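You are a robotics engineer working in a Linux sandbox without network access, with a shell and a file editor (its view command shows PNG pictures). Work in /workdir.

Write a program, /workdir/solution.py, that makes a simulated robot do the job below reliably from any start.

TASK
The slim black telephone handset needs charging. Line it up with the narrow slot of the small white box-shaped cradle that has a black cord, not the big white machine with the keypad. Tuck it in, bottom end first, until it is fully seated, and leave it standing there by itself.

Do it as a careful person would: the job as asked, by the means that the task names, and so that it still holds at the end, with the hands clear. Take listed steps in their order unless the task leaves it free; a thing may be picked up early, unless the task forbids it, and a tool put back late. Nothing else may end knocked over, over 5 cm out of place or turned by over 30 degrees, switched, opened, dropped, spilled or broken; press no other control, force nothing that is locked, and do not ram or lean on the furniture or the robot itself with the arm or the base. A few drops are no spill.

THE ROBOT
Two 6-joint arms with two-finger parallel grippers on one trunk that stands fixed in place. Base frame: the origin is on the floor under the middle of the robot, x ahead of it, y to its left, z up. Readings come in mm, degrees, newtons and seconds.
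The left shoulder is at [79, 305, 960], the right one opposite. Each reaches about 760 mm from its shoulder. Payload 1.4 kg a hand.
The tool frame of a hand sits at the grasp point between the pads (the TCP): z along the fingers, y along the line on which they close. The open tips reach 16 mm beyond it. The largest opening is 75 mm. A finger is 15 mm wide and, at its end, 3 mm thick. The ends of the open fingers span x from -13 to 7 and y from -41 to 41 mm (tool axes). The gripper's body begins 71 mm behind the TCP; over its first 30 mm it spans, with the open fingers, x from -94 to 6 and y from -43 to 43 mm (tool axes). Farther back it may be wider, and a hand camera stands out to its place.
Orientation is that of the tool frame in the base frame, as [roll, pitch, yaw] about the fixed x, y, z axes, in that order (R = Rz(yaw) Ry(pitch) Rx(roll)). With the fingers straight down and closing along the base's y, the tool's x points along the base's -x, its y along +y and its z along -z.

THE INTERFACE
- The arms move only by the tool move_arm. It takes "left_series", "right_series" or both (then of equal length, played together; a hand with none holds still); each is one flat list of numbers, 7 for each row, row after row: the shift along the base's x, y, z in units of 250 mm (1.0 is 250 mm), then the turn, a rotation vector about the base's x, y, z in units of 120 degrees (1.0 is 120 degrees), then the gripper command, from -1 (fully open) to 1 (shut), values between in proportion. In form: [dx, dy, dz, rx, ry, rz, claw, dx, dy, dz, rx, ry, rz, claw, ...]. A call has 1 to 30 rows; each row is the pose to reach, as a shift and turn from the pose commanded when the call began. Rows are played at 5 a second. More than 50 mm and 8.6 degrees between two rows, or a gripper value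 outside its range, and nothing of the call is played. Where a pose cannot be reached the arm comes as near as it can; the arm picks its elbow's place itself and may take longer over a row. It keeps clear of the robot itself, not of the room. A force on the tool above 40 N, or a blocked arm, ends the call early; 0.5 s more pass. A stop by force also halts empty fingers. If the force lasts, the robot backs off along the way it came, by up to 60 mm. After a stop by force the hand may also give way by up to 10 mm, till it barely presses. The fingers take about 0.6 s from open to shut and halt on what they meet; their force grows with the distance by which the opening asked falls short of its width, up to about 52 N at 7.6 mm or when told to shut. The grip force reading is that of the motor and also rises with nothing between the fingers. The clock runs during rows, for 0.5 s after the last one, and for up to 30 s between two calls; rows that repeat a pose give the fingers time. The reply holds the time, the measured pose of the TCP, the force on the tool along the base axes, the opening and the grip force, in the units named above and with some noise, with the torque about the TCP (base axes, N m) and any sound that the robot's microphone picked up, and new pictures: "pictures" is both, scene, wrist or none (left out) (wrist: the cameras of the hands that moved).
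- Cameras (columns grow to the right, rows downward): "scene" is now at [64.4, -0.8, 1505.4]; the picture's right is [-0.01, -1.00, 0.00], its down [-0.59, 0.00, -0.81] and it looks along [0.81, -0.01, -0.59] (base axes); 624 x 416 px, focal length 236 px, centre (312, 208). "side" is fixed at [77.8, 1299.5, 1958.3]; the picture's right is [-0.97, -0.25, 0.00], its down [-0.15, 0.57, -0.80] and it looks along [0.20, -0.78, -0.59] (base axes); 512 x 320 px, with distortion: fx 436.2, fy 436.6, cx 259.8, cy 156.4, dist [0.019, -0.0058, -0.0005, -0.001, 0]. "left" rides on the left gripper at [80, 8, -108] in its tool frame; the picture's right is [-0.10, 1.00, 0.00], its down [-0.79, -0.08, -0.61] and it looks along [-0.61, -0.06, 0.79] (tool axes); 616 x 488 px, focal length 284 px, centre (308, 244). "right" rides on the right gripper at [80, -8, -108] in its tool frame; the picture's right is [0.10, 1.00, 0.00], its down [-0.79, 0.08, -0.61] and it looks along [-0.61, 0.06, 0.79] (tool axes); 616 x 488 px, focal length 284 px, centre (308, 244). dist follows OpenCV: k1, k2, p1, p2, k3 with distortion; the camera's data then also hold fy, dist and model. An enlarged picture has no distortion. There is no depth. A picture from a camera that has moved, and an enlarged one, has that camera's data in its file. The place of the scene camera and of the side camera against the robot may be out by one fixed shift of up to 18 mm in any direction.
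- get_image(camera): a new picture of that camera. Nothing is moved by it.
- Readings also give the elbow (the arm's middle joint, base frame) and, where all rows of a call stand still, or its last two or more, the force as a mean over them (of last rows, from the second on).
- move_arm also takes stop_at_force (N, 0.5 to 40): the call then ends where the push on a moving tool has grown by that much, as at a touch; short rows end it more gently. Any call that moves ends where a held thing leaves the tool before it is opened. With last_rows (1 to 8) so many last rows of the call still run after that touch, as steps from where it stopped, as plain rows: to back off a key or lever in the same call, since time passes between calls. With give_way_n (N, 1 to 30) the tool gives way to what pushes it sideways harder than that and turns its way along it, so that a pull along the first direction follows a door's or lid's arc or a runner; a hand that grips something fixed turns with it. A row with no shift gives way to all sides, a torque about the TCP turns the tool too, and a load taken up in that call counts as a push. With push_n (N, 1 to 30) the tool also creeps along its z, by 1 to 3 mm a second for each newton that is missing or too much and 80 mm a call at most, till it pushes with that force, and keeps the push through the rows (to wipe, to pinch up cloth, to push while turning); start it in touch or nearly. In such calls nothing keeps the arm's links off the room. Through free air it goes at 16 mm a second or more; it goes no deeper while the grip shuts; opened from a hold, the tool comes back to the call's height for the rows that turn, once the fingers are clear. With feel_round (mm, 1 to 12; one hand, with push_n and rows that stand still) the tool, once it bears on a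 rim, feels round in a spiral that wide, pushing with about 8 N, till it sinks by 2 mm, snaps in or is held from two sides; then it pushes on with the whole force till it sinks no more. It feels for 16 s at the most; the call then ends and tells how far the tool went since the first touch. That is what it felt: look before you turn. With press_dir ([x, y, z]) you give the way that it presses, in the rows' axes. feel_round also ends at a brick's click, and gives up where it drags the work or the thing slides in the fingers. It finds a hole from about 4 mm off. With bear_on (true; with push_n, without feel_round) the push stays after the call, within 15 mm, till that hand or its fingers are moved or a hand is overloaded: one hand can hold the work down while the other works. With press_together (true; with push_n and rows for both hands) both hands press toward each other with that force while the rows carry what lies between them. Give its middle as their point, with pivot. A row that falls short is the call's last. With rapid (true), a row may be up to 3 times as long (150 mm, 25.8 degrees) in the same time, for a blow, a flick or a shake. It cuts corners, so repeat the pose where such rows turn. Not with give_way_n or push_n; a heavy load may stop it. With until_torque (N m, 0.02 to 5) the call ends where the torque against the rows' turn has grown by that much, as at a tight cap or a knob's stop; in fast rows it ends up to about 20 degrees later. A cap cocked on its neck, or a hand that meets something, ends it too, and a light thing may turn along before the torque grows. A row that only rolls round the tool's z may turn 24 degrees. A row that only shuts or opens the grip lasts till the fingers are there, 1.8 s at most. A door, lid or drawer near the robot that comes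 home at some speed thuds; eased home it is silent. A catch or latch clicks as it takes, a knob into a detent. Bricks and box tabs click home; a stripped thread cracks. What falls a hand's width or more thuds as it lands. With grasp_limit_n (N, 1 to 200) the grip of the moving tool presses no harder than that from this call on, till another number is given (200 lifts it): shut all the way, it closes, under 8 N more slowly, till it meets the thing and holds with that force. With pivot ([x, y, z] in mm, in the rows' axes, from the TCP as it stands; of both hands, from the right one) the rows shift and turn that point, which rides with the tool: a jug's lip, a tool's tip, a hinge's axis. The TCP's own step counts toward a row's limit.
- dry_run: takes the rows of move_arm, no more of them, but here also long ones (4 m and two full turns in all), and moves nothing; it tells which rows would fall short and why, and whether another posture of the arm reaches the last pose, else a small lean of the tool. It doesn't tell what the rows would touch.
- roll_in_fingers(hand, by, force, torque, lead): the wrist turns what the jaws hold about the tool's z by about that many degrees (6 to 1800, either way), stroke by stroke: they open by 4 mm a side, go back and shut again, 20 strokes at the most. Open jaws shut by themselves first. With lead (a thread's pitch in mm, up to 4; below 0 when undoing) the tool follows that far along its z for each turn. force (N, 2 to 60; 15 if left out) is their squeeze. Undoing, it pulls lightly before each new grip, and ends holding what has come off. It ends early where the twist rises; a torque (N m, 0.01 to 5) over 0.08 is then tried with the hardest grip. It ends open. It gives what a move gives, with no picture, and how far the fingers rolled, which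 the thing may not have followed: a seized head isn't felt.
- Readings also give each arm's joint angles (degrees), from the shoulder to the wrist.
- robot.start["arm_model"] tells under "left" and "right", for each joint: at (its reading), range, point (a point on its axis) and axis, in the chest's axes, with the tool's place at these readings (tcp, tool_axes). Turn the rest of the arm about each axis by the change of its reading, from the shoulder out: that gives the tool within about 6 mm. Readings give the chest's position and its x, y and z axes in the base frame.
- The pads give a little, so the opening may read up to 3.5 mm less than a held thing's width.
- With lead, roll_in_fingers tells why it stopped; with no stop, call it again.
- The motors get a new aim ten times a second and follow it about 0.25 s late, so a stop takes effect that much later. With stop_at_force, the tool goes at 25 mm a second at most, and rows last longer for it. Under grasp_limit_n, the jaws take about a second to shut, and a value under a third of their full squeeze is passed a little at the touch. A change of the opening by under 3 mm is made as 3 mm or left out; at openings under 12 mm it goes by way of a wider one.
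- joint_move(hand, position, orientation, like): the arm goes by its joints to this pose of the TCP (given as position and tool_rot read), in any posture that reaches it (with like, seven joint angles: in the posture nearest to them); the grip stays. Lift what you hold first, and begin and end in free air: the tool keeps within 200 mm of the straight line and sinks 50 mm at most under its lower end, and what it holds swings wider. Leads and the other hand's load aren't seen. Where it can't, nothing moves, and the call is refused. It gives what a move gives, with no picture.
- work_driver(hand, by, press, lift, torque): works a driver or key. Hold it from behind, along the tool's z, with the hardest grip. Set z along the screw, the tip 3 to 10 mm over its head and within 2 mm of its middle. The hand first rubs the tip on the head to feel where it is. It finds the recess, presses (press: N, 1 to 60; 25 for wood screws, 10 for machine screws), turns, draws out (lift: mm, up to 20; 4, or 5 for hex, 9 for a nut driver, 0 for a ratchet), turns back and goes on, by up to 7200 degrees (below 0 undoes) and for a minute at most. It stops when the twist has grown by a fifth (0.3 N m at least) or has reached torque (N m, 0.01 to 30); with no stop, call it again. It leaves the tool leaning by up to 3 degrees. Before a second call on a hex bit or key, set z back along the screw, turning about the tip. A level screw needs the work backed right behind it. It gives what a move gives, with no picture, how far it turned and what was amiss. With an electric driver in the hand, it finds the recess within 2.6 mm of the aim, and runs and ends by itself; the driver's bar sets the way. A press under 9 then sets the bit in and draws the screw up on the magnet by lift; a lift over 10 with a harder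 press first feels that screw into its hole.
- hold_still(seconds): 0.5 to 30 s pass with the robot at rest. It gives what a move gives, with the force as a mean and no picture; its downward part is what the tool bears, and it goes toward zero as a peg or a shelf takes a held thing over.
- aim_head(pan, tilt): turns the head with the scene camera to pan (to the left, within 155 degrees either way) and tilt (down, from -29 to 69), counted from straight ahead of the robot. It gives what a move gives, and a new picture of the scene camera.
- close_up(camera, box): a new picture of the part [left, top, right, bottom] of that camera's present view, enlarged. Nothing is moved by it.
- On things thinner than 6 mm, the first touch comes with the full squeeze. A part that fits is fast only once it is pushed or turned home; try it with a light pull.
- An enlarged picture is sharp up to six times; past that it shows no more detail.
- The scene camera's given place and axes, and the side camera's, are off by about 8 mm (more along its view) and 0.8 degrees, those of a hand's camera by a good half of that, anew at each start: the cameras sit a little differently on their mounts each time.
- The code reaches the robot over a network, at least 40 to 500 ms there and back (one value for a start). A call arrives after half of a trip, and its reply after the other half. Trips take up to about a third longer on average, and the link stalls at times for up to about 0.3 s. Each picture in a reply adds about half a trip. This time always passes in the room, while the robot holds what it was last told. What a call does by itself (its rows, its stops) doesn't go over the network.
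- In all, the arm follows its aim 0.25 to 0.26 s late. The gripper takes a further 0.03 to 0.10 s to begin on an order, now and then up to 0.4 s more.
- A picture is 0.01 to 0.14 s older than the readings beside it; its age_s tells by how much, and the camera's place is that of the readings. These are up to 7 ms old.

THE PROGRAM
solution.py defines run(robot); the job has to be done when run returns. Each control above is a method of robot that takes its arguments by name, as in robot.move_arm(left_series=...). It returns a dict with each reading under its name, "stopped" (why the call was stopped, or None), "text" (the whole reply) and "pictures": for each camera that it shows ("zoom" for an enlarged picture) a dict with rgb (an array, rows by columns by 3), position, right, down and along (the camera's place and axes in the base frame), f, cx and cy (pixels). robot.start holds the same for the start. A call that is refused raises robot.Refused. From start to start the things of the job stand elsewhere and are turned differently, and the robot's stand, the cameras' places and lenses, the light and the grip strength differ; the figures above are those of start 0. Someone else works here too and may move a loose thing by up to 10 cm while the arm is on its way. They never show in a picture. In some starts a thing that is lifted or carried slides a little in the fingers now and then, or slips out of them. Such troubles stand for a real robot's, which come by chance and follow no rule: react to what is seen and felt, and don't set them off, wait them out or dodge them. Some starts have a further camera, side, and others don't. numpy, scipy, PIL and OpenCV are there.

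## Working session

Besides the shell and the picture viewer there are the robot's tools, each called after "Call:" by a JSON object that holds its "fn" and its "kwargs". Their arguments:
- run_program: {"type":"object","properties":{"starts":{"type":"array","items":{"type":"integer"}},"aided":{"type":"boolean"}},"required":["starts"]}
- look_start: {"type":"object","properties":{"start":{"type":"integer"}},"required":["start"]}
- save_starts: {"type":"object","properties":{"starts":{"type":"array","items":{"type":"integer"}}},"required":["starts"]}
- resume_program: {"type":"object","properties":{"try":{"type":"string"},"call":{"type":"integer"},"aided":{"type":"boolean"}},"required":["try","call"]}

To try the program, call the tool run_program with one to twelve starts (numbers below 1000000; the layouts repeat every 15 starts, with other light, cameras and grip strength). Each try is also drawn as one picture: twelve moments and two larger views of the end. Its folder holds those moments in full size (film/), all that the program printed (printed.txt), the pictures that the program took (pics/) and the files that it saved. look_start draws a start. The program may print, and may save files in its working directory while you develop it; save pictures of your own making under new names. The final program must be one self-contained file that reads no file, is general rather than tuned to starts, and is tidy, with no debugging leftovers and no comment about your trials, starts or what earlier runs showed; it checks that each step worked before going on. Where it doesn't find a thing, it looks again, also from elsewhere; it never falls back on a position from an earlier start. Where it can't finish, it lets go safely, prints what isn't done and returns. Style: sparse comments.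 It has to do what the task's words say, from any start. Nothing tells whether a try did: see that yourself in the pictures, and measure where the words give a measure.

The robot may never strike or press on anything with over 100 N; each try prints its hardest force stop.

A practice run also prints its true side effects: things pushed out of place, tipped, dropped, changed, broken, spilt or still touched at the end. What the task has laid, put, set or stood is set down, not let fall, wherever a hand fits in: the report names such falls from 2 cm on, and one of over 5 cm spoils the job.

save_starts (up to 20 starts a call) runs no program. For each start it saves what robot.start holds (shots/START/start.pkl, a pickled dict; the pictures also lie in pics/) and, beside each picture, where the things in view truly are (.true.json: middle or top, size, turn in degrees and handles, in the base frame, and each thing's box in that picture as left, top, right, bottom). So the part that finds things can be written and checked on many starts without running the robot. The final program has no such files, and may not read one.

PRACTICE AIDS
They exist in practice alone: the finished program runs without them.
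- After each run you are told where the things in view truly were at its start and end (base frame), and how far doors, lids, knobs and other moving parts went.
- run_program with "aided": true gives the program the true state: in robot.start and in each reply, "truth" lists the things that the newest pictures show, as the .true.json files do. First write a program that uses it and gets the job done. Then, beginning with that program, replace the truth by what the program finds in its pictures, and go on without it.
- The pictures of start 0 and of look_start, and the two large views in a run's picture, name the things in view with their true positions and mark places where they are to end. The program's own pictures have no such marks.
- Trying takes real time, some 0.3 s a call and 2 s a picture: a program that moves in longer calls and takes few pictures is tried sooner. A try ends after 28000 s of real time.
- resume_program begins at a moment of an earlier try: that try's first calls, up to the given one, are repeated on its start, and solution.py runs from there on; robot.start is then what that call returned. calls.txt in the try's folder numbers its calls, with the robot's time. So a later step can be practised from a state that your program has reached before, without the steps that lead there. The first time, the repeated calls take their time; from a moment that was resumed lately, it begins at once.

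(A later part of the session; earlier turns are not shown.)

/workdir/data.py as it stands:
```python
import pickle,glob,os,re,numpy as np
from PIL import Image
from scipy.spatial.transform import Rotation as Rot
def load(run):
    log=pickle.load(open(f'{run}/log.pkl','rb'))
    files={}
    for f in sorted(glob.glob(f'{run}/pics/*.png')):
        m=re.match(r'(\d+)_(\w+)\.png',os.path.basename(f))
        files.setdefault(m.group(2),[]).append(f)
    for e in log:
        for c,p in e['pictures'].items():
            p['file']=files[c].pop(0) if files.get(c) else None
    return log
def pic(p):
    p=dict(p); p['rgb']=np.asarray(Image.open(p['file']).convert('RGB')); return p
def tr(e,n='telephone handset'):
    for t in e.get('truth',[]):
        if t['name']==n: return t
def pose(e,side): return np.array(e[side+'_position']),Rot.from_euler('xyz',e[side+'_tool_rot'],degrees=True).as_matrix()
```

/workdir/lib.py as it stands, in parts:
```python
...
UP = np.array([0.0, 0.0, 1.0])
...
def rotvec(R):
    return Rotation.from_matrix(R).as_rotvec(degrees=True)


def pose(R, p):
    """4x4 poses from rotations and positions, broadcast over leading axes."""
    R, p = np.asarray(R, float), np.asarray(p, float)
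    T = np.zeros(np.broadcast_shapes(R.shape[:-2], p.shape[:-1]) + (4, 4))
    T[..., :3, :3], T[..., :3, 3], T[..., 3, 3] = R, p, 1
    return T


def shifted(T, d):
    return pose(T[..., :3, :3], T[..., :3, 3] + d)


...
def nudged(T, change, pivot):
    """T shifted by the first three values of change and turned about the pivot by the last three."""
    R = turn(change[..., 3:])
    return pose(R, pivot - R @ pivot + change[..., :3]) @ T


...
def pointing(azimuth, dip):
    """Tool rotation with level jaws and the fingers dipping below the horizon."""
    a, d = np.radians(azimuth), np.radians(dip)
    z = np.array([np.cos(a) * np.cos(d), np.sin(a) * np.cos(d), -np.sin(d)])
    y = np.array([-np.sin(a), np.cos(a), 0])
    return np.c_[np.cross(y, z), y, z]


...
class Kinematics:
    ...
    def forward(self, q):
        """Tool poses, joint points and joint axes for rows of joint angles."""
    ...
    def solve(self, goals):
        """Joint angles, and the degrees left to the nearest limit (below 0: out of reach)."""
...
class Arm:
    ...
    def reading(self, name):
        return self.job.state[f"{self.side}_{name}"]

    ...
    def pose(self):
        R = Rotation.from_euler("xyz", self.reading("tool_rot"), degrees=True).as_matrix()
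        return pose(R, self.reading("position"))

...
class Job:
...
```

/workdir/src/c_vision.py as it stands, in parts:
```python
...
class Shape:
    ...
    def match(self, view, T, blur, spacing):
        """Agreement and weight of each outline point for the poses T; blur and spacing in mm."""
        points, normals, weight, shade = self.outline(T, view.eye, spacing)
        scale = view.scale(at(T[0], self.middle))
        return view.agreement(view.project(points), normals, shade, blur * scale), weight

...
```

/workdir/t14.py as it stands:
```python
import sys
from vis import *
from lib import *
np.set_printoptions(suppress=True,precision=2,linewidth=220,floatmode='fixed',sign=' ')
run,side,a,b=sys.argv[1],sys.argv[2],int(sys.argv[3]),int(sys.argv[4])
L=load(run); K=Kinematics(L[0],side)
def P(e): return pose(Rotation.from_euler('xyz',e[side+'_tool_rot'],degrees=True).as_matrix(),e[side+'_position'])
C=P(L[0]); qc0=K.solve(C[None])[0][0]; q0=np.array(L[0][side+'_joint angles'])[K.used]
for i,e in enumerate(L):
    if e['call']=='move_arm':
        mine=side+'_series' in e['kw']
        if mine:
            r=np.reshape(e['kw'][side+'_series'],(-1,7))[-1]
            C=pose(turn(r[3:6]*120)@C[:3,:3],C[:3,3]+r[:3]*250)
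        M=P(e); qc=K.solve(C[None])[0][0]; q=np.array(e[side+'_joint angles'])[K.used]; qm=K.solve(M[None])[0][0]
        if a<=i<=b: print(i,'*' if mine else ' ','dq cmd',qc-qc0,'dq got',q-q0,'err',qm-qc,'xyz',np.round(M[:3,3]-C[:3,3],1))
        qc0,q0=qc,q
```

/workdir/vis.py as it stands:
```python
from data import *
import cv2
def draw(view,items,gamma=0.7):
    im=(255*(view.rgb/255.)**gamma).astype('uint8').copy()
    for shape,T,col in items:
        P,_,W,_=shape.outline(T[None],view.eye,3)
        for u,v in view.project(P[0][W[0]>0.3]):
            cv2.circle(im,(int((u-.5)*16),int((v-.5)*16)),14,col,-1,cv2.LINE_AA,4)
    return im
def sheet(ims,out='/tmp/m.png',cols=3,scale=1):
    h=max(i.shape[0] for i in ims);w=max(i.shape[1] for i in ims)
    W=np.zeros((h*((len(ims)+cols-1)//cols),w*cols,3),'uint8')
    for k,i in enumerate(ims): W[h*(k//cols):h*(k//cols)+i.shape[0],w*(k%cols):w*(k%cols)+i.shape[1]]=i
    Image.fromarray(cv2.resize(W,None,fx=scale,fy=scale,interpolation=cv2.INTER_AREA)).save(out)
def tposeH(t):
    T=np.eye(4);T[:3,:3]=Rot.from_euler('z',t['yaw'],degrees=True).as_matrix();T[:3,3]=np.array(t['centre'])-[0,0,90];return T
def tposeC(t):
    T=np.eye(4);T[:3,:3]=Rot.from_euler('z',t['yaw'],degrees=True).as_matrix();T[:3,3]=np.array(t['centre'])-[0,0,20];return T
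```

View /tmp/m1.png

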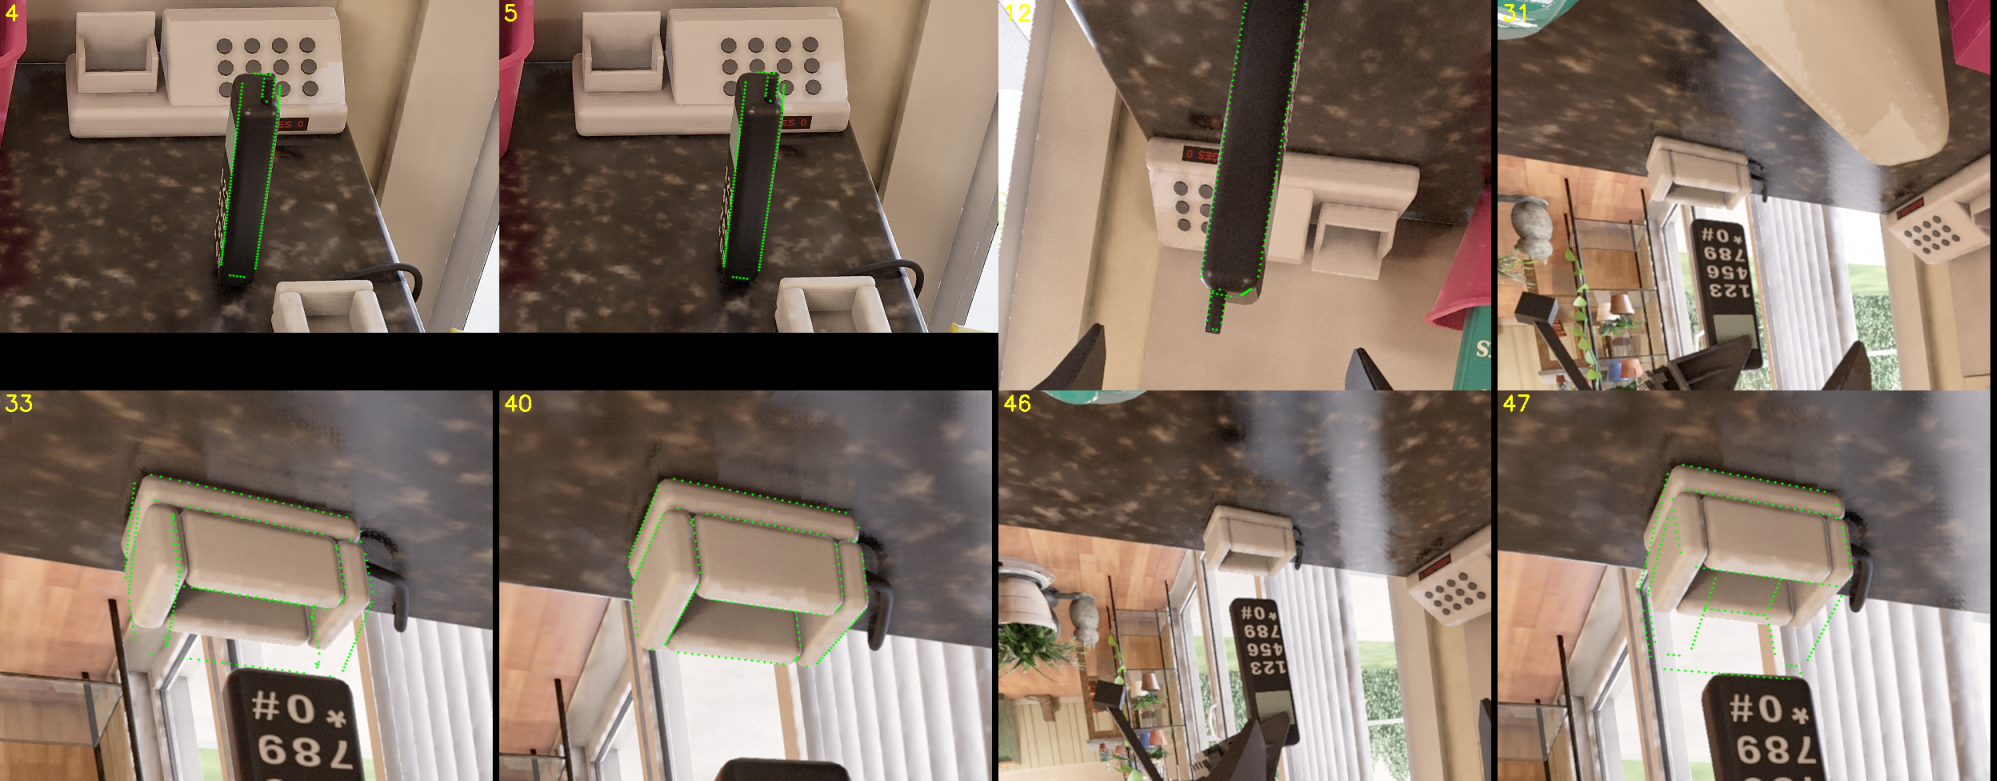

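View /tmp/m.png

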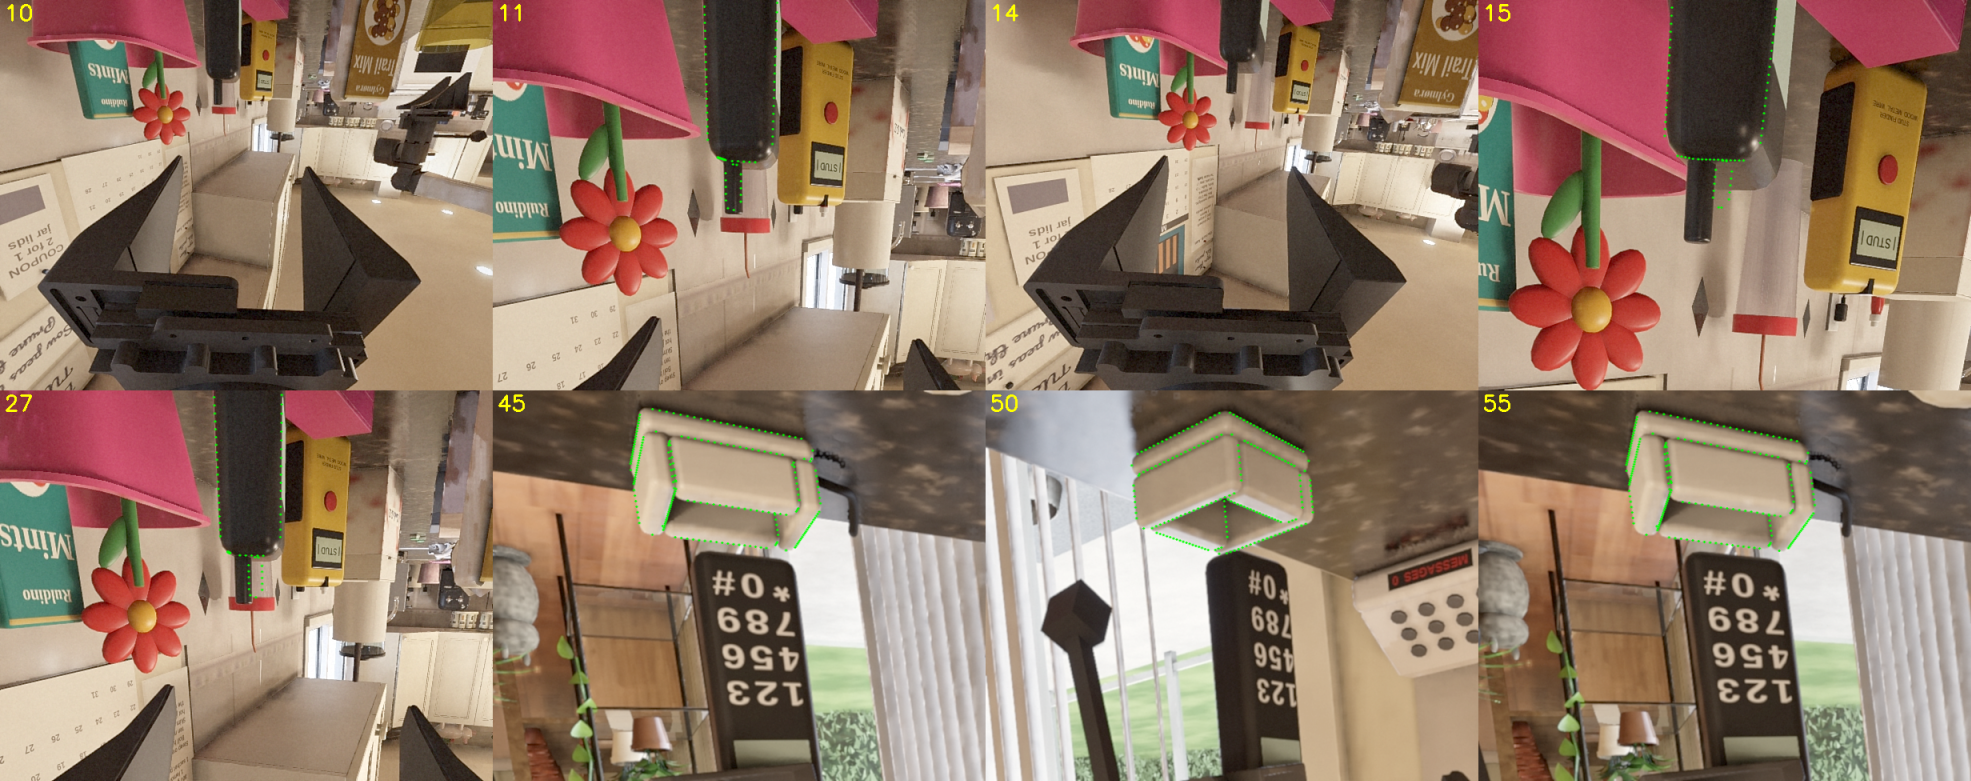

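```bash
cd /workdir && python3 t14.py runs/008_start38 left 5 63 | grep '\*' | sed 's/  */ /g'; echo;  python3 t14.py runs/008_start33 right 5 92 | grep '\*' | sed 's/  */ /g'
```

```text
6 * dq cmd [ 0.00 0.00 0.00 0.00 0.00 0.00] dq got [ 0.00 0.00 0.00 0.00 0.10 0.00] err [ 0.00 0.00 0.00 0.00 0.00 0.00] xyz [ 0.00 0.00 0.00]
7 * dq cmd [ -7.39 -4.75 -26.95 -8.89 -32.36 4.44] dq got [-1.00 -1.40 -5.10 0.00 -5.10 -0.40] err [ 6.35 3.32 21.99 8.85 27.23 -4.90] xyz [ -76.90 -0.20 -142.30]
8 * dq cmd [ 59.32 25.65 -23.14 -48.62 34.30 31.39] dq got [ 55.60 34.10 -66.40 -7.00 8.60 39.90] err [ 2.72 11.08 -19.73 49.63 1.58 3.66] xyz [ -80.10 1.10 -138.50]
9 * dq cmd [ 0.19 -5.11 15.50 -9.39 0.57 0.30] dq got [ 0.20 -8.60 25.10 -14.90 0.40 0.30] err [ 2.73 8.43 -11.82 45.05 1.39 3.75] xyz [ -75.30 -1.10 -143.10]
12 * dq cmd [ 1.09 4.69 29.53 -59.86 0.47 -1.30] dq got [ 1.60 -13.40 47.40 -59.40 2.60 -0.80] err [ 3.20 -9.74 6.03 45.60 3.51 4.14] xyz [ -75.90 -0.90 -142.20]
14 * dq cmd [-0.11 13.04 -8.11 -5.10 -0.70 -0.22] dq got [-0.20 10.70 -3.40 -7.40 -0.30 -0.40] err [ 3.11 -12.08 10.67 43.27 3.98 3.99] xyz [ -80.80 0.30 -138.70]
15 * dq cmd [-0.15 1.32 -1.32 0.02 -0.51 -0.02] dq got [ 0.00 1.20 -0.70 -0.40 -0.10 -0.50] err [ 3.25 -12.18 11.28 42.84 4.36 3.54] xyz [ -81.20 0.00 -139.90]
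17 * dq cmd [ 0.00 0.00 0.00 0.00 0.00 0.00] dq got [-0.10 0.00 -0.20 -0.10 -0.60 -0.10] err [ 3.13 -12.16 11.14 42.73 3.77 3.37] xyz [ -80.60 -0.60 -138.70]
18 * dq cmd [ -0.00 0.48 -20.18 19.71 -0.00 -0.00] dq got [ 0.00 1.20 -19.90 20.30 0.00 -0.10] err [ 3.11 -11.34 11.40 43.26 3.74 3.30] xyz [ -81.00 -0.30 -150.40]
19 * dq cmd [ 0.04 0.96 -2.75 0.19 0.13 0.10] dq got [-0.10 0.20 -0.70 0.00 -0.10 0.00] err [ 3.04 -12.27 13.61 43.07 3.48 3.25] xyz [ -80.60 -0.40 -158.20]
20 * dq cmd [ 23.85 11.06 -18.69 0.33 33.75 -17.98] dq got [ 25.00 11.50 -22.00 14.40 36.00 14.10] err [ 4.19 -11.70 10.12 57.12 5.89 35.33] xyz [ -78.50 1.20 -147.90]
21 * dq cmd [ 0.51 -1.07 2.80 -0.24 1.88 1.48] dq got [ 0.10 0.90 -1.20 2.80 0.10 2.90] err [ 3.78 -9.80 6.23 60.10 4.05 36.66] xyz [ -79.20 1.90 -146.00]
28 * dq cmd [ 1.78 11.06 -14.91 3.23 1.34 -0.72] dq got [ 1.60 7.50 -7.40 0.50 1.00 1.00] err [ 3.59 -13.38 13.73 57.47 3.79 38.45] xyz [ -78.30 2.50 -146.10]
35 * dq cmd [-0.34 0.44 -0.37 -1.53 1.37 1.13] dq got [-0.40 -1.60 6.20 -4.00 0.00 1.70] err [ 3.62 -15.48 20.29 54.99 2.44 39.01] xyz [ -78.30 -2.70 -162.40]
36 * dq cmd [-0.37 2.87 -8.38 4.28 -0.32 0.60] dq got [-0.50 -1.00 -1.40 0.90 -0.30 0.50] err [ 3.48 -19.32 27.32 51.54 2.34 38.89] xyz [ -77.20 -2.20 -161.40]
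41 * dq cmd [-0.08 -2.36 6.22 -4.19 0.21 -0.68] dq got [ 0.00 -1.00 3.20 -2.30 0.00 -0.30] err [ 3.59 -18.14 24.46 53.36 2.25 39.29] xyz [ -78.20 -3.50 -160.20]
42 * dq cmd [-0.13 -2.60 6.70 -4.33 0.09 -0.39] dq got [-0.10 -1.30 4.20 -3.20 0.30 0.00] err [ 3.58 -16.64 21.57 54.81 2.46 39.72] xyz [ -78.10 -3.20 -161.70]
43 * dq cmd [ 0.01 -1.69 4.58 -2.71 -0.12 -0.08] dq got [ 0.00 -0.30 1.50 -1.00 0.00 -0.20] err [ 3.60 -15.17 18.33 56.59 2.51 39.62] xyz [ -78.20 -3.20 -160.30]
44 * dq cmd [ 0.01 -0.90 3.18 -2.39 0.08 -0.07] dq got [ 0.00 -0.40 2.20 -1.60 0.00 0.00] err [ 3.59 -14.87 17.73 57.08 2.54 39.65] xyz [ -78.50 -2.70 -161.20]
45 * dq cmd [ 0.03 -0.46 2.35 -2.01 0.07 0.07] dq got [ 0.00 -0.30 1.60 -1.70 0.00 0.00] err [ 3.55 -14.60 16.84 57.50 2.50 39.59] xyz [ -77.80 -2.80 -159.10]
46 * dq cmd [ 0.03 -0.99 3.07 -1.86 0.03 0.08] dq got [ 0.10 -0.20 1.90 -1.30 0.10 0.00] err [ 3.58 -13.90 15.82 57.91 2.39 39.46] xyz [ -77.90 -3.20 -160.80]
47 * dq cmd [-0.02 -0.45 2.30 -2.00 0.12 0.03] dq got [ 0.00 -0.50 1.60 -1.30 0.20 0.20] err [ 3.59 -13.93 15.10 58.72 2.46 39.62] xyz [ -78.40 -2.70 -157.80]
48 * dq cmd [-0.02 -0.23 1.72 -1.35 -0.11 0.14] dq got [-0.10 -0.30 2.50 -2.00 -0.10 0.00] err [ 3.55 -14.03 15.94 58.01 2.59 39.46] xyz [ -78.80 -1.30 -161.20]
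49 * dq cmd [ 0.04 0.07 1.30 -1.39 -0.10 0.18] dq got [ 0.00 0.00 0.90 -1.30 0.00 0.00] err [ 3.48 -14.14 15.50 58.19 2.61 39.27] xyz [ -78.30 -0.60 -157.60]
50 * dq cmd [ 0.06 -0.42 1.95 -1.24 -0.08 0.08] dq got [ 0.00 -0.80 2.20 -2.50 0.00 -0.20] err [ 3.43 -14.50 15.61 56.91 2.61 38.96] xyz [ -77.70 -0.30 -151.40]
51 * dq cmd [-0.00 0.22 -1.75 1.53 -0.00 0.00] dq got [ 0.00 0.00 -0.30 0.70 0.00 0.00] err [ 3.47 -14.66 17.01 56.10 2.69 38.95] xyz [ -78.40 0.20 -157.40]
56 * dq cmd [ 0.00 0.00 0.00 0.00 0.00 0.00] dq got [ 0.10 -0.10 -1.20 0.00 0.10 0.10] err [ 3.57 -14.75 15.77 56.20 2.95 39.17] xyz [ -77.60 -1.50 -147.40]
57 * dq cmd [ 4.26 -11.67 10.79 -1.27 3.54 -3.19] dq got [ 4.80 -7.50 1.30 7.80 4.40 2.60] err [ 4.07 -10.50 6.14 65.34 3.72 44.94] xyz [ -74.10 -3.20 -147.30]
58 * dq cmd [ 2.60 -0.17 -15.85 14.50 2.11 -2.14] dq got [ 2.90 2.30 -23.10 21.40 2.70 2.00] err [ 4.39 -8.10 -1.14 72.21 4.27 49.09] xyz [ -77.00 1.80 -136.50]
63 * dq cmd [-71.84 -57.61 39.89 53.11 -69.65 23.05] dq got [-76.30 -46.10 35.60 26.10 -67.40 -41.70] err [ 0.01 3.36 -5.28 45.06 6.62 -15.70] xyz [ -77.20 -0.60 -139.40]

6 * dq cmd [ 0.00 -1.77 -23.77 25.54 0.00 0.00] dq got [ 0.20 -2.10 -23.30 25.40 0.00 0.10] err [ 0.10 -0.31 0.38 -0.17 -0.03 0.00] xyz [-0.60 0.90 0.20]
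7 * dq cmd [ -9.86 -27.86 -4.83 -13.78 -20.16 -0.51] dq got [ -9.80 -27.00 -5.60 -13.10 -19.50 -0.80] err [ 0.23 0.56 -0.37 0.52 0.53 -0.25] xyz [ 0.70 -0.70 -2.50]
8 * dq cmd [ 32.11 57.65 -58.37 -12.26 -43.72 -10.18] dq got [ 30.20 48.90 -46.40 -13.80 -41.20 -10.50] err [-1.65 -9.20 13.56 -2.07 3.22 -0.41] xyz [-12.50 -21.80 4.30]
9 * dq cmd [ 1.66 5.94 -2.18 -1.02 -2.86 -4.08] dq got [ 1.80 4.00 1.60 -2.10 -2.60 -4.20] err [ -1.45 -11.65 18.34 -3.90 3.54 -0.41] xyz [-15.00 -21.20 3.50]
12 * dq cmd [ 5.89 -13.79 21.71 -15.69 18.38 11.30] dq got [ 1.70 0.00 1.10 -3.20 3.90 3.80] err [ -5.67 2.75 -3.38 9.21 -11.02 -7.99] xyz [-27.30 -44.70 -32.10]
13 * dq cmd [ 4.85 -1.01 0.61 -1.73 15.21 4.59] dq got [ 4.80 -3.10 1.00 -5.00 15.00 7.60] err [ -5.79 1.32 -4.30 6.89 -11.32 -5.12] xyz [-29.70 -46.30 -16.90]
18 * dq cmd [-23.38 -50.16 32.90 36.70 34.09 13.69] dq got [-36.10 -59.70 52.10 24.20 25.90 5.70] err [-18.47 -8.00 14.31 -5.37 -19.49 -13.10] xyz [-28.30 -45.00 -23.50]
24 * dq cmd [ 16.81 48.51 -32.19 -35.35 -53.03 -18.46] dq got [ 28.40 57.40 -54.10 -15.60 -41.50 -13.10] err [-6.86 -0.27 -5.22 13.05 -7.84 -7.57] xyz [-42.40 -61.90 -11.00]
25 * dq cmd [ 0.64 4.91 0.63 -3.33 -3.98 -2.12] dq got [ 1.10 6.60 -1.40 0.40 -3.70 -4.40] err [-6.48 0.88 -5.97 16.05 -7.66 -9.79] xyz [-43.10 -62.50 -17.60]
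28 * dq cmd [ 4.83 16.39 -15.19 -19.26 9.80 16.11] dq got [ 5.50 -11.40 45.10 -62.40 9.10 26.20] err [ -5.82 -25.17 50.52 -24.93 -8.42 -0.01] xyz [-41.50 -60.90 -17.30]
30 * dq cmd [ 3.97 2.49 7.35 -9.98 4.90 0.71] dq got [ 4.60 5.40 1.60 -6.80 5.50 0.50] err [ -5.16 -22.31 44.89 -21.72 -7.77 -0.17] xyz [-45.80 -61.90 -16.90]
31 * dq cmd [-0.09 -1.14 3.17 -2.68 -0.10 0.32] dq got [-0.10 1.20 -1.50 -0.30 -0.10 0.50] err [ -5.10 -19.89 40.31 -19.52 -7.74 -0.01] xyz [-45.70 -61.50 -18.30]
33 * dq cmd [ 0.00 0.00 0.00 0.00 0.00 0.00] dq got [ 0.10 0.20 0.00 -0.80 0.10 0.30] err [ -5.05 -19.75 40.27 -20.40 -7.62 0.37] xyz [-44.70 -60.60 -16.80]
34 * dq cmd [ 0.08 -9.15 2.72 4.52 0.73 1.06] dq got [ 0.00 2.70 -22.80 22.00 0.10 0.00] err [-5.13 -8.07 14.99 -3.01 -8.29 -0.71] xyz [-43.40 -60.40 -28.70]
35 * dq cmd [ 0.03 -0.70 0.00 -0.98 0.00 -0.24] dq got [ 0.00 -0.10 -0.20 -0.20 0.10 -0.10] err [-5.14 -7.33 14.68 -2.12 -8.17 -0.56] xyz [-41.60 -60.00 -38.40]
36 * dq cmd [ 3.28 -46.44 64.99 -17.49 67.06 3.57] dq got [ 1.00 -52.10 70.80 -21.00 65.90 4.20] err [ -7.43 -12.90 20.33 -5.55 -9.35 0.07] xyz [-41.80 -59.50 -37.50]
43 * dq cmd [-0.28 3.11 2.37 -6.41 -0.17 2.69] dq got [ 0.00 2.70 2.60 -7.10 0.20 2.70] err [ -6.95 -13.36 20.68 -6.21 -8.90 0.19] xyz [-46.10 -59.30 -30.30]
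44 * dq cmd [-0.20 0.95 -0.17 -0.01 -0.38 0.11] dq got [ 0.00 1.20 0.10 -0.80 0.00 0.10] err [ -6.75 -13.15 20.95 -7.14 -8.52 0.12] xyz [-45.90 -58.70 -29.60]
51 * dq cmd [-1.69 -0.33 -0.06 1.07 -1.53 0.25] dq got [-1.80 0.00 0.10 0.50 -1.80 0.00] err [ -7.00 -12.76 21.12 -7.70 -8.85 -0.09] xyz [-46.10 -58.10 -32.50]
56 * dq cmd [-0.80 0.14 0.77 -0.46 -1.15 0.42] dq got [-0.80 0.40 0.00 0.30 -0.70 0.10] err [ -6.95 -12.59 20.37 -6.97 -8.36 -0.41] xyz [-46.50 -58.50 -30.40]
57 * dq cmd [-0.19 0.10 1.40 -1.69 -0.62 0.22] dq got [-0.40 0.20 0.70 -1.00 -0.90 0.50] err [ -7.17 -12.42 19.69 -6.23 -8.77 -0.22] xyz [-46.30 -58.90 -28.90]
58 * dq cmd [ 0.15 0.17 1.38 -1.79 0.34 -0.22] dq got [ 0.10 0.50 1.50 -2.20 0.00 -0.10] err [ -7.23 -12.10 19.72 -6.66 -9.02 -0.01] xyz [-45.60 -58.60 -29.80]
59 * dq cmd [ 0.09 0.11 1.17 -1.18 0.26 -0.16] dq got [ 0.00 0.30 1.00 -1.30 0.00 0.00] err [ -7.30 -11.99 19.63 -6.77 -9.26 0.16] xyz [-45.60 -58.40 -29.30]
60 * dq cmd [ 0.06 0.26 0.98 -1.15 0.23 -0.18] dq got [ 0.00 0.30 0.90 -0.90 0.00 0.00] err [ -7.42 -11.91 19.51 -6.49 -9.56 0.29] xyz [-45.80 -58.60 -29.70]
61 * dq cmd [ 0.11 0.36 1.16 -1.77 0.29 -0.18] dq got [ 0.10 0.60 1.10 -2.10 0.50 0.00] err [ -7.33 -11.65 19.51 -6.79 -9.25 0.47] xyz [-45.70 -58.80 -30.00]
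62 * dq cmd [-0.04 0.22 1.05 -1.21 -0.27 -0.12] dq got [ 0.20 0.40 1.00 -1.50 0.00 0.00] err [ -7.19 -11.41 19.49 -7.20 -9.08 0.56] xyz [-45.70 -57.90 -29.90]
63 * dq cmd [-0.13 0.25 0.92 -0.99 -0.16 -0.08] dq got [-0.10 0.10 0.80 -1.60 0.00 -0.10] err [ -7.12 -11.54 19.24 -7.62 -8.77 0.57] xyz [-45.70 -57.90 -24.60]
64 * dq cmd [-0.09 0.28 0.28 0.28 -0.34 0.06] dq got [-0.20 0.10 0.10 -0.10 -0.30 -0.10] err [ -7.18 -11.81 19.13 -8.19 -8.78 0.44] xyz [-45.50 -58.40 -18.90]
65 * dq cmd [-0.00 -0.35 -1.10 1.45 -0.00 -0.00] dq got [ 0.00 -0.10 -0.10 0.10 0.00 0.00] err [ -7.15 -11.49 20.08 -9.35 -8.76 0.46] xyz [-45.50 -58.20 -25.20]
70 * dq cmd [ 0.88 0.48 -0.01 0.45 0.98 -1.01] dq got [ 0.70 0.20 -0.20 0.20 0.50 -1.10] err [ -7.45 -11.86 19.89 -9.49 -9.40 0.32] xyz [-44.20 -59.70 -19.80]
71 * dq cmd [ 0.34 0.30 0.40 0.02 0.49 0.09] dq got [ 0.10 0.10 0.00 -0.20 0.30 0.00] err [ -7.66 -12.07 19.61 -9.90 -9.66 0.21] xyz [-42.90 -61.00 -13.80]
72 * dq cmd [-0.00 -0.36 -1.14 1.50 -0.00 -0.00] dq got [ 0.20 -0.10 -0.50 1.00 0.40 0.00] err [ -7.44 -11.74 20.20 -10.32 -9.14 0.20] xyz [-43.00 -60.50 -20.30]
77 * dq cmd [ 0.32 0.01 1.73 -2.13 -0.30 -0.91] dq got [ 0.50 0.00 0.60 -1.40 0.30 -0.90] err [ -7.26 -11.69 19.00 -9.36 -8.51 0.26] xyz [-41.80 -60.50 -14.40]
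78 * dq cmd [-0.09 0.01 1.06 -0.73 -0.58 0.06] dq got [ 0.00 0.00 0.60 -1.10 -0.20 0.00] err [ -7.22 -11.67 18.50 -9.74 -8.18 0.17] xyz [-40.70 -60.50 -8.80]
79 * dq cmd [-0.00 -0.39 -1.12 1.51 -0.00 -0.00] dq got [ 0.00 0.00 -0.10 0.20 0.00 0.00] err [ -7.22 -11.35 19.56 -11.11 -8.18 0.17] xyz [-40.80 -60.50 -15.10]
84 * dq cmd [ 0.00 0.00 0.00 0.00 0.00 0.00] dq got [ 0.00 0.00 0.00 0.80 -0.60 -0.20] err [ -7.24 -11.32 19.56 -10.29 -8.89 -0.01] xyz [-41.60 -59.00 -18.70]
85 * dq cmd [ 3.34 -12.51 4.10 8.62 3.31 0.49] dq got [ 2.60 -14.10 2.50 11.80 2.30 0.10] err [ -7.91 -12.87 18.00 -7.07 -9.83 -0.40] xyz [-39.00 -58.00 -20.00]
86 * dq cmd [ 2.22 -5.29 -10.72 16.18 2.20 0.34] dq got [ 2.00 -7.20 -9.60 17.90 2.00 0.10] err [ -8.08 -14.88 19.16 -5.36 -9.99 -0.67] xyz [-40.90 -58.30 -28.00]
92 * dq cmd [-32.36 -0.51 -39.31 72.59 -30.33 -3.91] dq got [-44.60 4.50 -43.00 74.00 -37.60 -15.30] err [-20.25 -9.89 15.26 -3.92 -17.26 -12.00] xyz [-42.80 -58.20 -22.00]
```

```bash
cd /workdir && python3 - <<'E'
import pickle,glob,collections,re
for run in sorted(glob.glob('runs/00[78]_*')):
    L=pickle.load(open(run+'/log.pkl','rb'))
    for i,e in enumerate(L):
        if e['call']=='move_arm':
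            t=[l for l in e['text'].split('\n') if not re.match(r'(clock|left_|right_|chest|head pan|(left|right) joints allow)',l)]
            if t: print(run[5:],i,' | '.join(t)[:330])
print(L[7].keys())
E
python3 rep.py runs/008_start38 m 5 64| cut -c1-180
```

```text
007_start20 8 right hand out of reach, approached as far as the arm can: row 11 (row 11: the arm can't take that pose from this posture; short by 7.0 mm and 0.0 degrees)
007_start20 12 right hand out of reach, approached as far as the arm can: row 2 (row 2: the arm can't take that pose from this posture; short by 16.0 mm and 0.0 degrees)
007_start23 17 left hand out of reach, approached as far as the arm can: row 14 (row 14: the arm is stretched; short by 3.0 mm and 10.0 degrees)
007_start23 18 left hand out of reach, approached as far as the arm can: row 4 (row 4: the arm is stretched; short by 2.0 mm and 4.0 degrees)
007_start23 19 left hand out of reach, approached as far as the arm can: row 4 (row 4: the arm is stretched; short by 3.0 mm and 4.0 degrees)
007_start23 126 left hand out of reach, approached as far as the arm can: row 10 (row 10: joint 4 at its end (1 is at the shoulder); short by 17.0 mm and 0.0 degrees)
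007_start23 130 left hand out of reach, approached as far as the arm can: row 1 (row 1: joint 4 at its end (1 is at the shoulder); short by 4.0 mm and 0.0 degrees)
007_start30 12 right hand out of reach, approached as far as the arm can: row 3 (row 3: the arm can't take that pose from this posture; short by 21.0 mm and 0.0 degrees)
007_start30 16 right hand out of reach, approached as far as the arm can: row 1 (row 1: the arm can't take that pose from this posture; short by 8.0 mm and 0.0 degrees)
008_start31 19 right hand out of reach, approached as far as the arm can: row 1 (row 1: the arm can't take that pose from this posture; short by 10.0 mm and 1.0 degrees)
008_start33 8 right hand out of reach, approached as far as the arm can: row 14 (row 14: the arm is stretched; short by 9.0 mm and 2.0 degrees)
008_start33 12 right hand out of reach, approached as far as the arm can: row 2 (row 2: the arm is stretched; short by 25.0 mm and 7.0 degrees)
008_start33 24 right hand out of reach, approached as far as the arm can: row 14 (row 14: the arm is stretched; short by 6.0 mm and 1.0 degrees)
008_start35 9 right hand out of reach, approached as far as the arm can: row 9 (row 9: the arm can't take that pose from this posture; short by 4.0 mm and 0.0 degrees)
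008_start35 23 right hand out of reach, approached as far as the arm can: row 7 (row 7: the arm is stretched; short by 10.0 mm and 0.0 degrees)
008_start35 24 right hand out of reach, approached as far as the arm can: row 1 (row 1: the arm is stretched; short by 8.0 mm and 0.0 degrees)
008_start35 52 right hand out of reach, approached as far as the arm can: row 7 (row 7: the arm is stretched; short by 5.0 mm and 1.0 degrees)
008_start35 53 right hand out of reach, approached as far as the arm can: row 1 (row 1: the arm is stretched; short by 7.0 mm and 1.0 degrees) | stops so far: 1 | stopped in row 2 (right hand): the arm was blocked; the commanded pose is now the measured one
008_start38 7 left hand out of reach, approached as far as the arm can: row 4 (row 4: joint 4 at its end (1 is at the shoulder); short by 25.0 mm and 6.0 degrees)
dict_keys(['stopped', 'text', 'clock', 'left_position', 'left_tool_rot', 'left_contact_force', 'left_moment', 'left_grip_width', 'left_grasp_force', 'left_joint angles', 'left_elbow', 'left hand out of reach, approached as far as the arm can', 'right_position', 'right_tool_rot', 'right_contact_force', 'right_moment', 'right_grip_width', 'right_grasp_force', 'right_joint angles', 'right_elbow', "left joints allow a turn about the tool's z of", 'chest position', 'chest axes', 'head pan, tilt', 'truth', 'call', 'kw', 'pictures'])
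5 locate scene False <552.0 -39.4 903.6 y0 t1.1,0.0> 0.98 0.94 
5 survey <605.7 137.2 915.0 y-13 t0.0,0.0> <542.3 -38.7 915.0 y0 t0.0,0.0>  TRUE H[616.0, 120.0, 1005.0] y-13.0 C[550.0, -60.0, 935.0] y0.0
5 plan left [0.00 0.00 42.72 20.00] 
  6 t11 l d[0. 0. 0.] w[0. 0. 0.] n1 -> [ 236.3  462.9 1034.6] g74.9 
  7 t13 l d[ 93.7   0.  165.4] w[ -0.3 -50.1  -0.5] n11 -> [ 253.1  462.7 1057.7] g74.9 
  8 t17 l d[ 259.5 -304.5  112.3] w[ -4.1 -36.8 -12.9] n14 -> [ 509.4  159.5 1173.8] g74.9 
  9 t18 l d[  3.2  -1.3 -33.3] w[0.  1.  0.4] n4 -> [ 517.3  156.  1135.9] g74.9 
11 locate left True <614.5 117.4 913.1 y-13 t-1.2,1.8> 1.00 0.93 
  12 t26 l d[ 53.  -24.7 -43.3] w[ -6.1 -24.9  -0.4] n13 -> [ 569.7  131.5 1093.4] g74.9 
13 refit <616.7 110.5 914.3 y-11 t-2.5,0.4> 0.99 0.98  TRUE H[616.0, 120.0, 1005.0] y-13.0
  14 t29 l d[ 48.  -15.3 -49.2] w[ 0.4 -0.3 -0.5] n6 -> [ 612.8  117.4 1047.7] g74.9 
  15 t30 l d[ 4.9 -1.2 -3.5] w[ 0.2 -0.  -0.3] n1 -> [ 617.2  115.9 1042.9] g74.9 
16 refit <612.6 113.4 914.1 y-13 t-2.4,1.6> 1.00 0.99  TRUE H[616.0, 120.0, 1005.0] y-13.0
  17 t33 l d[0. 0. 0.] w[0. 0. 0.] n5 -> [ 617.8  115.3 1044.1] g27.7 
  18 t36 l d[ 0.  0. 85.] w[0. 0. 0.] n8 -> [ 617.4  115.6 1117.4] g27.7 
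  19 t36 l d[ 0.4 -0.3 11.7] w[-0.6 -1.5  0. ] n1 -> [ 618.2  115.2 1121.3] g27.7 
  20 t40 l d[ -75.9 -153.9    8.7] w[-0.3 -1.  13.8] n11 -> [ 544.4  -37.2 1140.3] g27.7 
  21 t41 l d[ -2.1  -1.5 -10.3] w[-1.1  1.7  0.5] n1 -> [ 541.7  -38.  1131.9] g27.7 
21 stations [115.  25. 490. -32.] [160.  21. 560.  32.] 12.73 18.40 45.00 
  22 t43 r d[  0.    0.  115.5] w[0. 0. 0.] n6 -> [ 396.6 -299.5  997.5] g74.9 
  23 t46 r d[  0.    0.  202.5] w[ -0.5 -50.2  -0.2] n11 -> [ 398.1 -301.3 1198.9] g74.9 
  24 t49 r d[ 69.  -66.9 -45. ] w[ 0.3 -0.4 33. ] n10 -> [ 467.1 -366.6 1159.4] g74.9 
27 locate right False <561.6 -56.4 929.9 y-0 t1.5,-2.0> 0.94 0.97 
27 rough <561.6 -56.4 929.9 y-0 t1.5,-2.0> <547.7 -30.6 1016.3 y-1 t0.8,-0.2> 0.81 
  28 t56 l d[  7.  -29.4 -24.1] w[-0.2  0.  -0.3] n5 -> [ 549.5  -66.8 1107.7] g27.7 
29 cradle_view right <561.4 -56.5 930.2 y-0 t1.4,-1.9> 0.94 
  30 t62 r d[-333.3  255.2   -2.7] w[ 2.5 -2.2 19.4] n19 -> [ 133.8 -111.8 1152.6] g74.9 
33 locate right False <535.3 -39.5 903.7 y-0 t2.3,1.9> 0.97 0.93 
34 cradle_view right <535.1 -39.6 903.9 y-0 t2.4,2.0> 0.98 
34 measure <-3.4 -0.7 60.8 y179 t2.6,0.6> <0.8 0.8 61.7 y0 t0.0,0.1> [1.00 1.00]  TRUE t3 y-1.0 err[-0.5  0.3 -0.3]
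  35 t70 l d[2.  6.5 1.4] w[-2.5 -0.6  1.1] n3 -> [ 551.6  -65.5 1092.8] g27.7 
  36 t71 l d[-0.3  4.7 15.8] w[-1.3 -0.9  0.2] n3 -> [ 552.4  -60.4 1109.5] g27.7 
37 cradle_view right <534.9 -39.7 904.0 y-0 t2.4,2.0> 0.99 
  38 t76 r d[ 333.3 -256.4    0.8] w[ -3.2   2.6 -19.4] n19 -> [ 466.3 -366.5 1157.5] g74.9 
40 cradle_view right <562.0 -57.2 930.3 y-1 t1.4,-2.1> 0.94 
40 measure <-1.2 -2.7 63.0 y180 t-0.4,0.3> <1.1 -0.4 62.9 y0 t-0.4,-0.0> [0.99 1.00]  TRUE t0 y0.0 err[-0.7 -0.1  0. ]
  41 t80 l d[ 0.5  1.9 -6. ] w[ 0.4 -0.3  0.2] n2 -> [ 551.9  -59.8 1104.7] g27.7 
  42 t82 l d[ 0.9  1.7 -6. ] w[ 0.2 -0.1  0.3] n2 -> [ 552.9  -57.8 1097.2] g27.7 
  43 t83 l d[-0.1 -0.3 -6. ] w[ 0.2  0.1 -0.1] n2 -> [ 552.7  -58.1 1092.6] g27.7 
  44 t84 l d[ 0.1 -0.  -6. ] w[-0.  -0.1  0.1] n2 -> [ 552.5  -57.6 1085.7] g27.7 
  45 t85 l d[ 0.3 -0.5 -6. ] w[-0.2 -0.1  0. ] n2 -> [ 553.4  -58.2 1081.8] g27.7 
  46 t86 l d[-0.6  0.1 -6. ] w[ 0.1  0.2 -0. ] n2 -> [ 552.7  -58.6 1074.1] g27.7 
  47 t88 l d[ 0.1  0.5 -6. ] w[-0.2 -0.1  0.1] n2 -> [ 552.3  -57.6 1071.1] g27.7 
  48 t89 l d[ 0.5 -0.5 -6. ] w[ 0.   0.1 -0.1] n2 -> [ 552.4  -56.7 1061.7] g27.7 
  49 t90 l d[ 0.4 -1.4 -6. ] w[-0.1 -0.1 -0.2] n2 -> [ 553.3  -57.4 1059.3] g27.7 
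  50 t91 l d[-0.5 -0.7 -6. ] w[ 0.2  0.2 -0.2] n2 -> [ 553.4  -57.8 1059.5] g27.7 
  51 t92 l d[0.  0.  5.9] w[0. 0. 0.] n1 -> [ 552.7  -57.3 1059.4] g27.7 
52 cradle_view right <561.9 -57.0 930.3 y-1 t1.3,-2.0> 0.97 
  53 t98 r d[-332.7  255.4   -1. ] w[ 2.6 -2.5 18.9] n19 -> [ 133.8 -113.  1153.8] g74.9 
55 cradle_view right <535.6 -41.7 904.2 y-1 t2.2,2.2> 0.98 
55 measure <1.7 0.4 13.9 y1 t-0.5,-0.6> <1.6 -0.4 11.9 y0 t-0.5,-0.8> [0.89 0.90]  TRUE t1 y1.0 err[-0.3  0.1  0.9]
  56 t103 l d[0. 0. 0.] w[0. 0. 0.] n5 -> [ 553.5  -59.  1069.4] g74.9 
  57 t106 l d[-55.   -0.5  45. ] w[0. 0. 0.] n8 -> [ 502.   -61.2 1114.5] g74.9 
  58 t107 l d[-30.   -0.2  70. ] w[0. 0. 0.] n4 -> [ 469.1  -56.5 1195.3] g74.9 
59 cradle_view right <535.6 -41.6 904.2 y-1 t2.2,2.1> 0.97 
  60 t113 r d[ 333.1 -255.3   -0.1] w[ -2.7   2.5 -18.8] n19 -> [ 466.5 -366.9 1155.9] g74.9 
62 cradle_view right <561.6 -57.4 930.2 y-1 t1.2,-2.0> 0.97 
62 measure <1.6 1.5 13.0 y1 t0.1,0.1> <1.7 0.4 13.9 y1 t-0.5,-0.6> [0.86 0.99]  TRUE t0 y1.0 err[-0.3  0.3  1. ]
  63 t120 l d[-129.   436.7    4.4] w[ 4.5 23.5 -2.7] n16 -> [ 339.9  377.8 1196.8] g74.9 
  64 t123 r d[-126.6  -12.8   43.9] w[  0.2   0.4 -33.2] n7 -> [ 342.8 -381.4 1199.5] g74.9 
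end clock 122.6
```

```bash
cd /workdir && cat > exp5.py <<'E'
def run(robot):
    job=Job(robot); arm=job.arms['right']; K=arm.kinematics
    C=arm.pose; out=[]
    def Q(): return np.array(arm.reading('joint angles'))[K.used]
    def go(q0,q1,n):
        nonlocal C
        way=0.5-0.5*np.cos(np.pi*np.arange(1,n+1)/n)
        T=K.forward(q0+way[:,None]*(q1-q0))[0]
        rows=np.c_[(T[:,:3,3]-C[:3,3])/250,rotvec(T[:,:3,:3]@C[:3,:3].T)/120,-np.ones(n)]
        r=robot.move_arm(right_series=rows.ravel().tolist()); job.state.update(r); C=T[-1]
        out.append((q1.copy(),Q(),arm.pose,C,r['text']))
    q=Q()
    for goal,n in ((shifted(arm.pose,(1010-arm.pose[2,3])*UP),8),(pose(pointing(0,40),(380,-330,1200)),14),(pose(pointing(0,20),(570,-260,1140)),14)):
        q1=K.solve(goal[None])[0][0]; go(q,q1,n); q=q1
    for j in range(6):
        for d in (4,-1,-1,-1,-1,-4,1,1,1,1):
            q1=q.copy(); q1[j]+=d; go(q,q1,2); q=q1
    rng=np.random.default_rng(0); base=q.copy()
    for k in range(24):
        q1=K.solve(nudged(K.forward(base[None])[0][0],rng.normal(size=6)*[6,6,8,1.5,1.5,1.5],np.array([570,-260,1140.]))[None])[0][0]
        go(q,q1,3); q=q1
    import pickle; pickle.dump(out,open('exp.pkl','wb'))
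E
cat lib.py exp5.py > solution.py
```

```text
(no output)
```

Call:
{"fn": "run_program", "kwargs": {"starts": [35,38], "aided": true}}

```text
start 35: the program ran to its end; ended at 112 s after 87 calls; force stops 0; side effects: none; picture: runs/009_start35/film.png
truly, at the start (base frame, mm): telephone handset middle [698.0, -158.0, 1005.0], turned 179.0 degrees; phone cradle slot top [600.0, -210.0, 926.0], turned 90.0 degrees; amber tumbler middle [435.0, 180.0, 965.0], turned -2.0 degrees; tissue box middle [530.0, 400.0, 1005.0], turned -88.0 degrees; trail mix pouch middle [530.0, 210.0, 1000.0], turned -35.0 degrees; phone cradle middle [600.0, -210.0, 935.0], turned 0.0 degrees; candy dish cover middle [440.0, 0.0, 945.0], turned -2.0 degrees; phone cradle cord middle [705.0, -284.0, 839.0]; phone cradle plug middle [700.0, -262.0, 800.0], turned 0.0 degrees; cork coaster middle [435.0, 680.0, 919.0], turned 9.0 degrees; end cupboard left door middle [409.0, 340.0, 493.0], turned to 0.0 degrees (shut 0.0, open 100.0); glasses case middle [700.0, 170.0, 926.0], turned -80.0 degrees; glasses case lid middle [700.0, 170.0, 952.0], turned to -0.0 degrees (shut 0.0, open 105.0); recipe box middle [560.0, 640.0, 943.0], turned -90.0 degrees; recipe box lid middle [559.0, 640.0, 984.0], turned to -0.0 degrees (shut 0.0, open 105.0)
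truly, at the end (base frame, mm): telephone handset middle [698.0, -158.0, 1005.0], turned 179.0 degrees; phone cradle slot top [600.0, -210.0, 926.0], turned 90.0 degrees; amber tumbler middle [435.0, 180.0, 965.0], turned -2.0 degrees; phone cradle middle [600.0, -210.0, 935.0], turned 0.0 degrees; tissue box middle [530.0, 400.0, 1005.0], turned -88.0 degrees; trail mix pouch middle [530.0, 210.0, 1000.0], turned -35.0 degrees; phone cradle cord middle [705.0, -284.0, 839.0]; candy dish cover middle [440.0, 0.0, 945.0], turned -2.0 degrees; phone cradle plug middle [700.0, -262.0, 800.0], turned 0.0 degrees; cork coaster middle [435.0, 680.0, 919.0], turned 9.0 degrees; answering machine middle [915.0, -160.0, 957.0], turned -90.0 degrees; end cupboard left door middle [409.0, 340.0, 493.0], turned to 0.0 degrees (shut 0.0, open 100.0); glasses case middle [700.0, 170.0, 926.0], turned -80.0 degrees; glasses case lid middle [700.0, 170.0, 952.0], turned to -0.0 degrees (shut 0.0, open 105.0); recipe box middle [560.0, 640.0, 943.0], turned -90.0 degrees; recipe box lid middle [559.0, 640.0, 984.0], turned to -0.0 degrees (shut 0.0, open 105.0)
truly, parts that move: end cupboard left door turns from 0 (shut) to 100 (open) degrees: 0 at the start, 0 to 0 on the way, 0 at the end; glasses case lid turns from 0 (shut) to 105 (open) degrees: -0 at the start, -0 to -0 on the way, -0 at the end; recipe box lid turns from 0 (shut) to 105 (open) degrees: -0 at the start, -0 to -0 on the way, -0 at the end

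start 38: the program ran to its end; ended at 117 s after 87 calls; force stops 0; side effects: none; picture: runs/009_start38/film.png
truly, at the start (base frame, mm): telephone handset middle [616.0, 120.0, 1005.0], turned -13.0 degrees; phone cradle slot top [550.0, -60.0, 926.0], turned 90.0 degrees; amber tumbler middle [385.0, 330.0, 965.0], turned -2.0 degrees; tissue box middle [480.0, 550.0, 1005.0], turned -88.0 degrees; trail mix pouch middle [480.0, 360.0, 1000.0], turned -35.0 degrees; phone cradle middle [550.0, -60.0, 935.0], turned 0.0 degrees; phone cradle cord middle [655.0, -134.0, 839.0]; phone cradle plug middle [650.0, -112.0, 800.0], turned 0.0 degrees; dog treat bag middle [630.0, -240.0, 615.0], turned -20.0 degrees; candy dish cover middle [390.0, 150.0, 945.0], turned -2.0 degrees; cork coaster middle [385.0, 830.0, 919.0], turned 9.0 degrees; recipe box lid middle [509.0, 790.0, 984.0], turned to -0.0 degrees (shut 0.0, open 105.0); recipe box middle [510.0, 790.0, 943.0], turned -90.0 degrees; glasses case lid middle [650.0, 320.0, 952.0], turned to -0.0 degrees (shut 0.0, open 105.0)
truly, at the end (base frame, mm): telephone handset middle [616.0, 120.0, 1005.0], turned -13.0 degrees; phone cradle slot top [550.0, -60.0, 926.0], turned 90.0 degrees; amber tumbler middle [385.0, 330.0, 965.0], turned -2.0 degrees; tissue box middle [480.0, 550.0, 1005.0], turned -88.0 degrees; trail mix pouch middle [480.0, 360.0, 1000.0], turned -35.0 degrees; phone cradle middle [550.0, -60.0, 935.0], turned 0.0 degrees; phone cradle cord middle [655.0, -134.0, 839.0]; blind vane middle [862.0, -385.0, 982.0], turned to 0.0 degrees (shut -15.0, open 60.0); candy dish cover middle [390.0, 150.0, 945.0], turned -2.0 degrees; phone cradle plug middle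 [650.0, -112.0, 800.0], turned 0.0 degrees; blind vane middle [862.0, -433.0, 982.0], turned to 0.0 degrees (shut -15.0, open 60.0); blind vane middle [862.0, -481.0, 982.0], turned to 0.0 degrees (shut -15.0, open 60.0); cork coaster middle [385.0, 830.0, 919.0], turned 9.0 degrees; recipe box lid middle [509.0, 790.0, 984.0], turned to -0.0 degrees (shut 0.0, open 105.0); answering machine middle [865.0, -10.0, 957.0], turned -90.0 degrees; blind vane middle [862.0, -529.0, 982.0], turned to 0.0 degrees (shut -15.0, open 60.0)
truly, parts that move: recipe box lid turns from 0 (shut) to 105 (open) degrees: -0 at the start, -0 to -0 on the way, -0 at the end; glasses case lid turns from 0 (shut) to 105 (open) degrees: -0 at the start, -0 to -0 on the way, -0 at the end; blind vane turns from -15 (shut) to 60 (open) degrees: 0 at the start, 0 to 0 on the way, 0 at the end; blind vane turns from -15 (shut) to 60 (open) degrees: 0 at the start, 0 to 0 on the way, 0 at the end; blind vane turns from -15 (shut) to 60 (open) degrees: 0 at the start, 0 to 0 on the way, 0 at the end; blind vane turns from -15 (shut) to 60 (open) degrees: 0 at the start, 0 to 0 on the way, 0 at the end; blind vane turns from -15 (shut) to 60 (open) degrees: 0 at the start, 0 to 0 on the way, 0 at the end
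```

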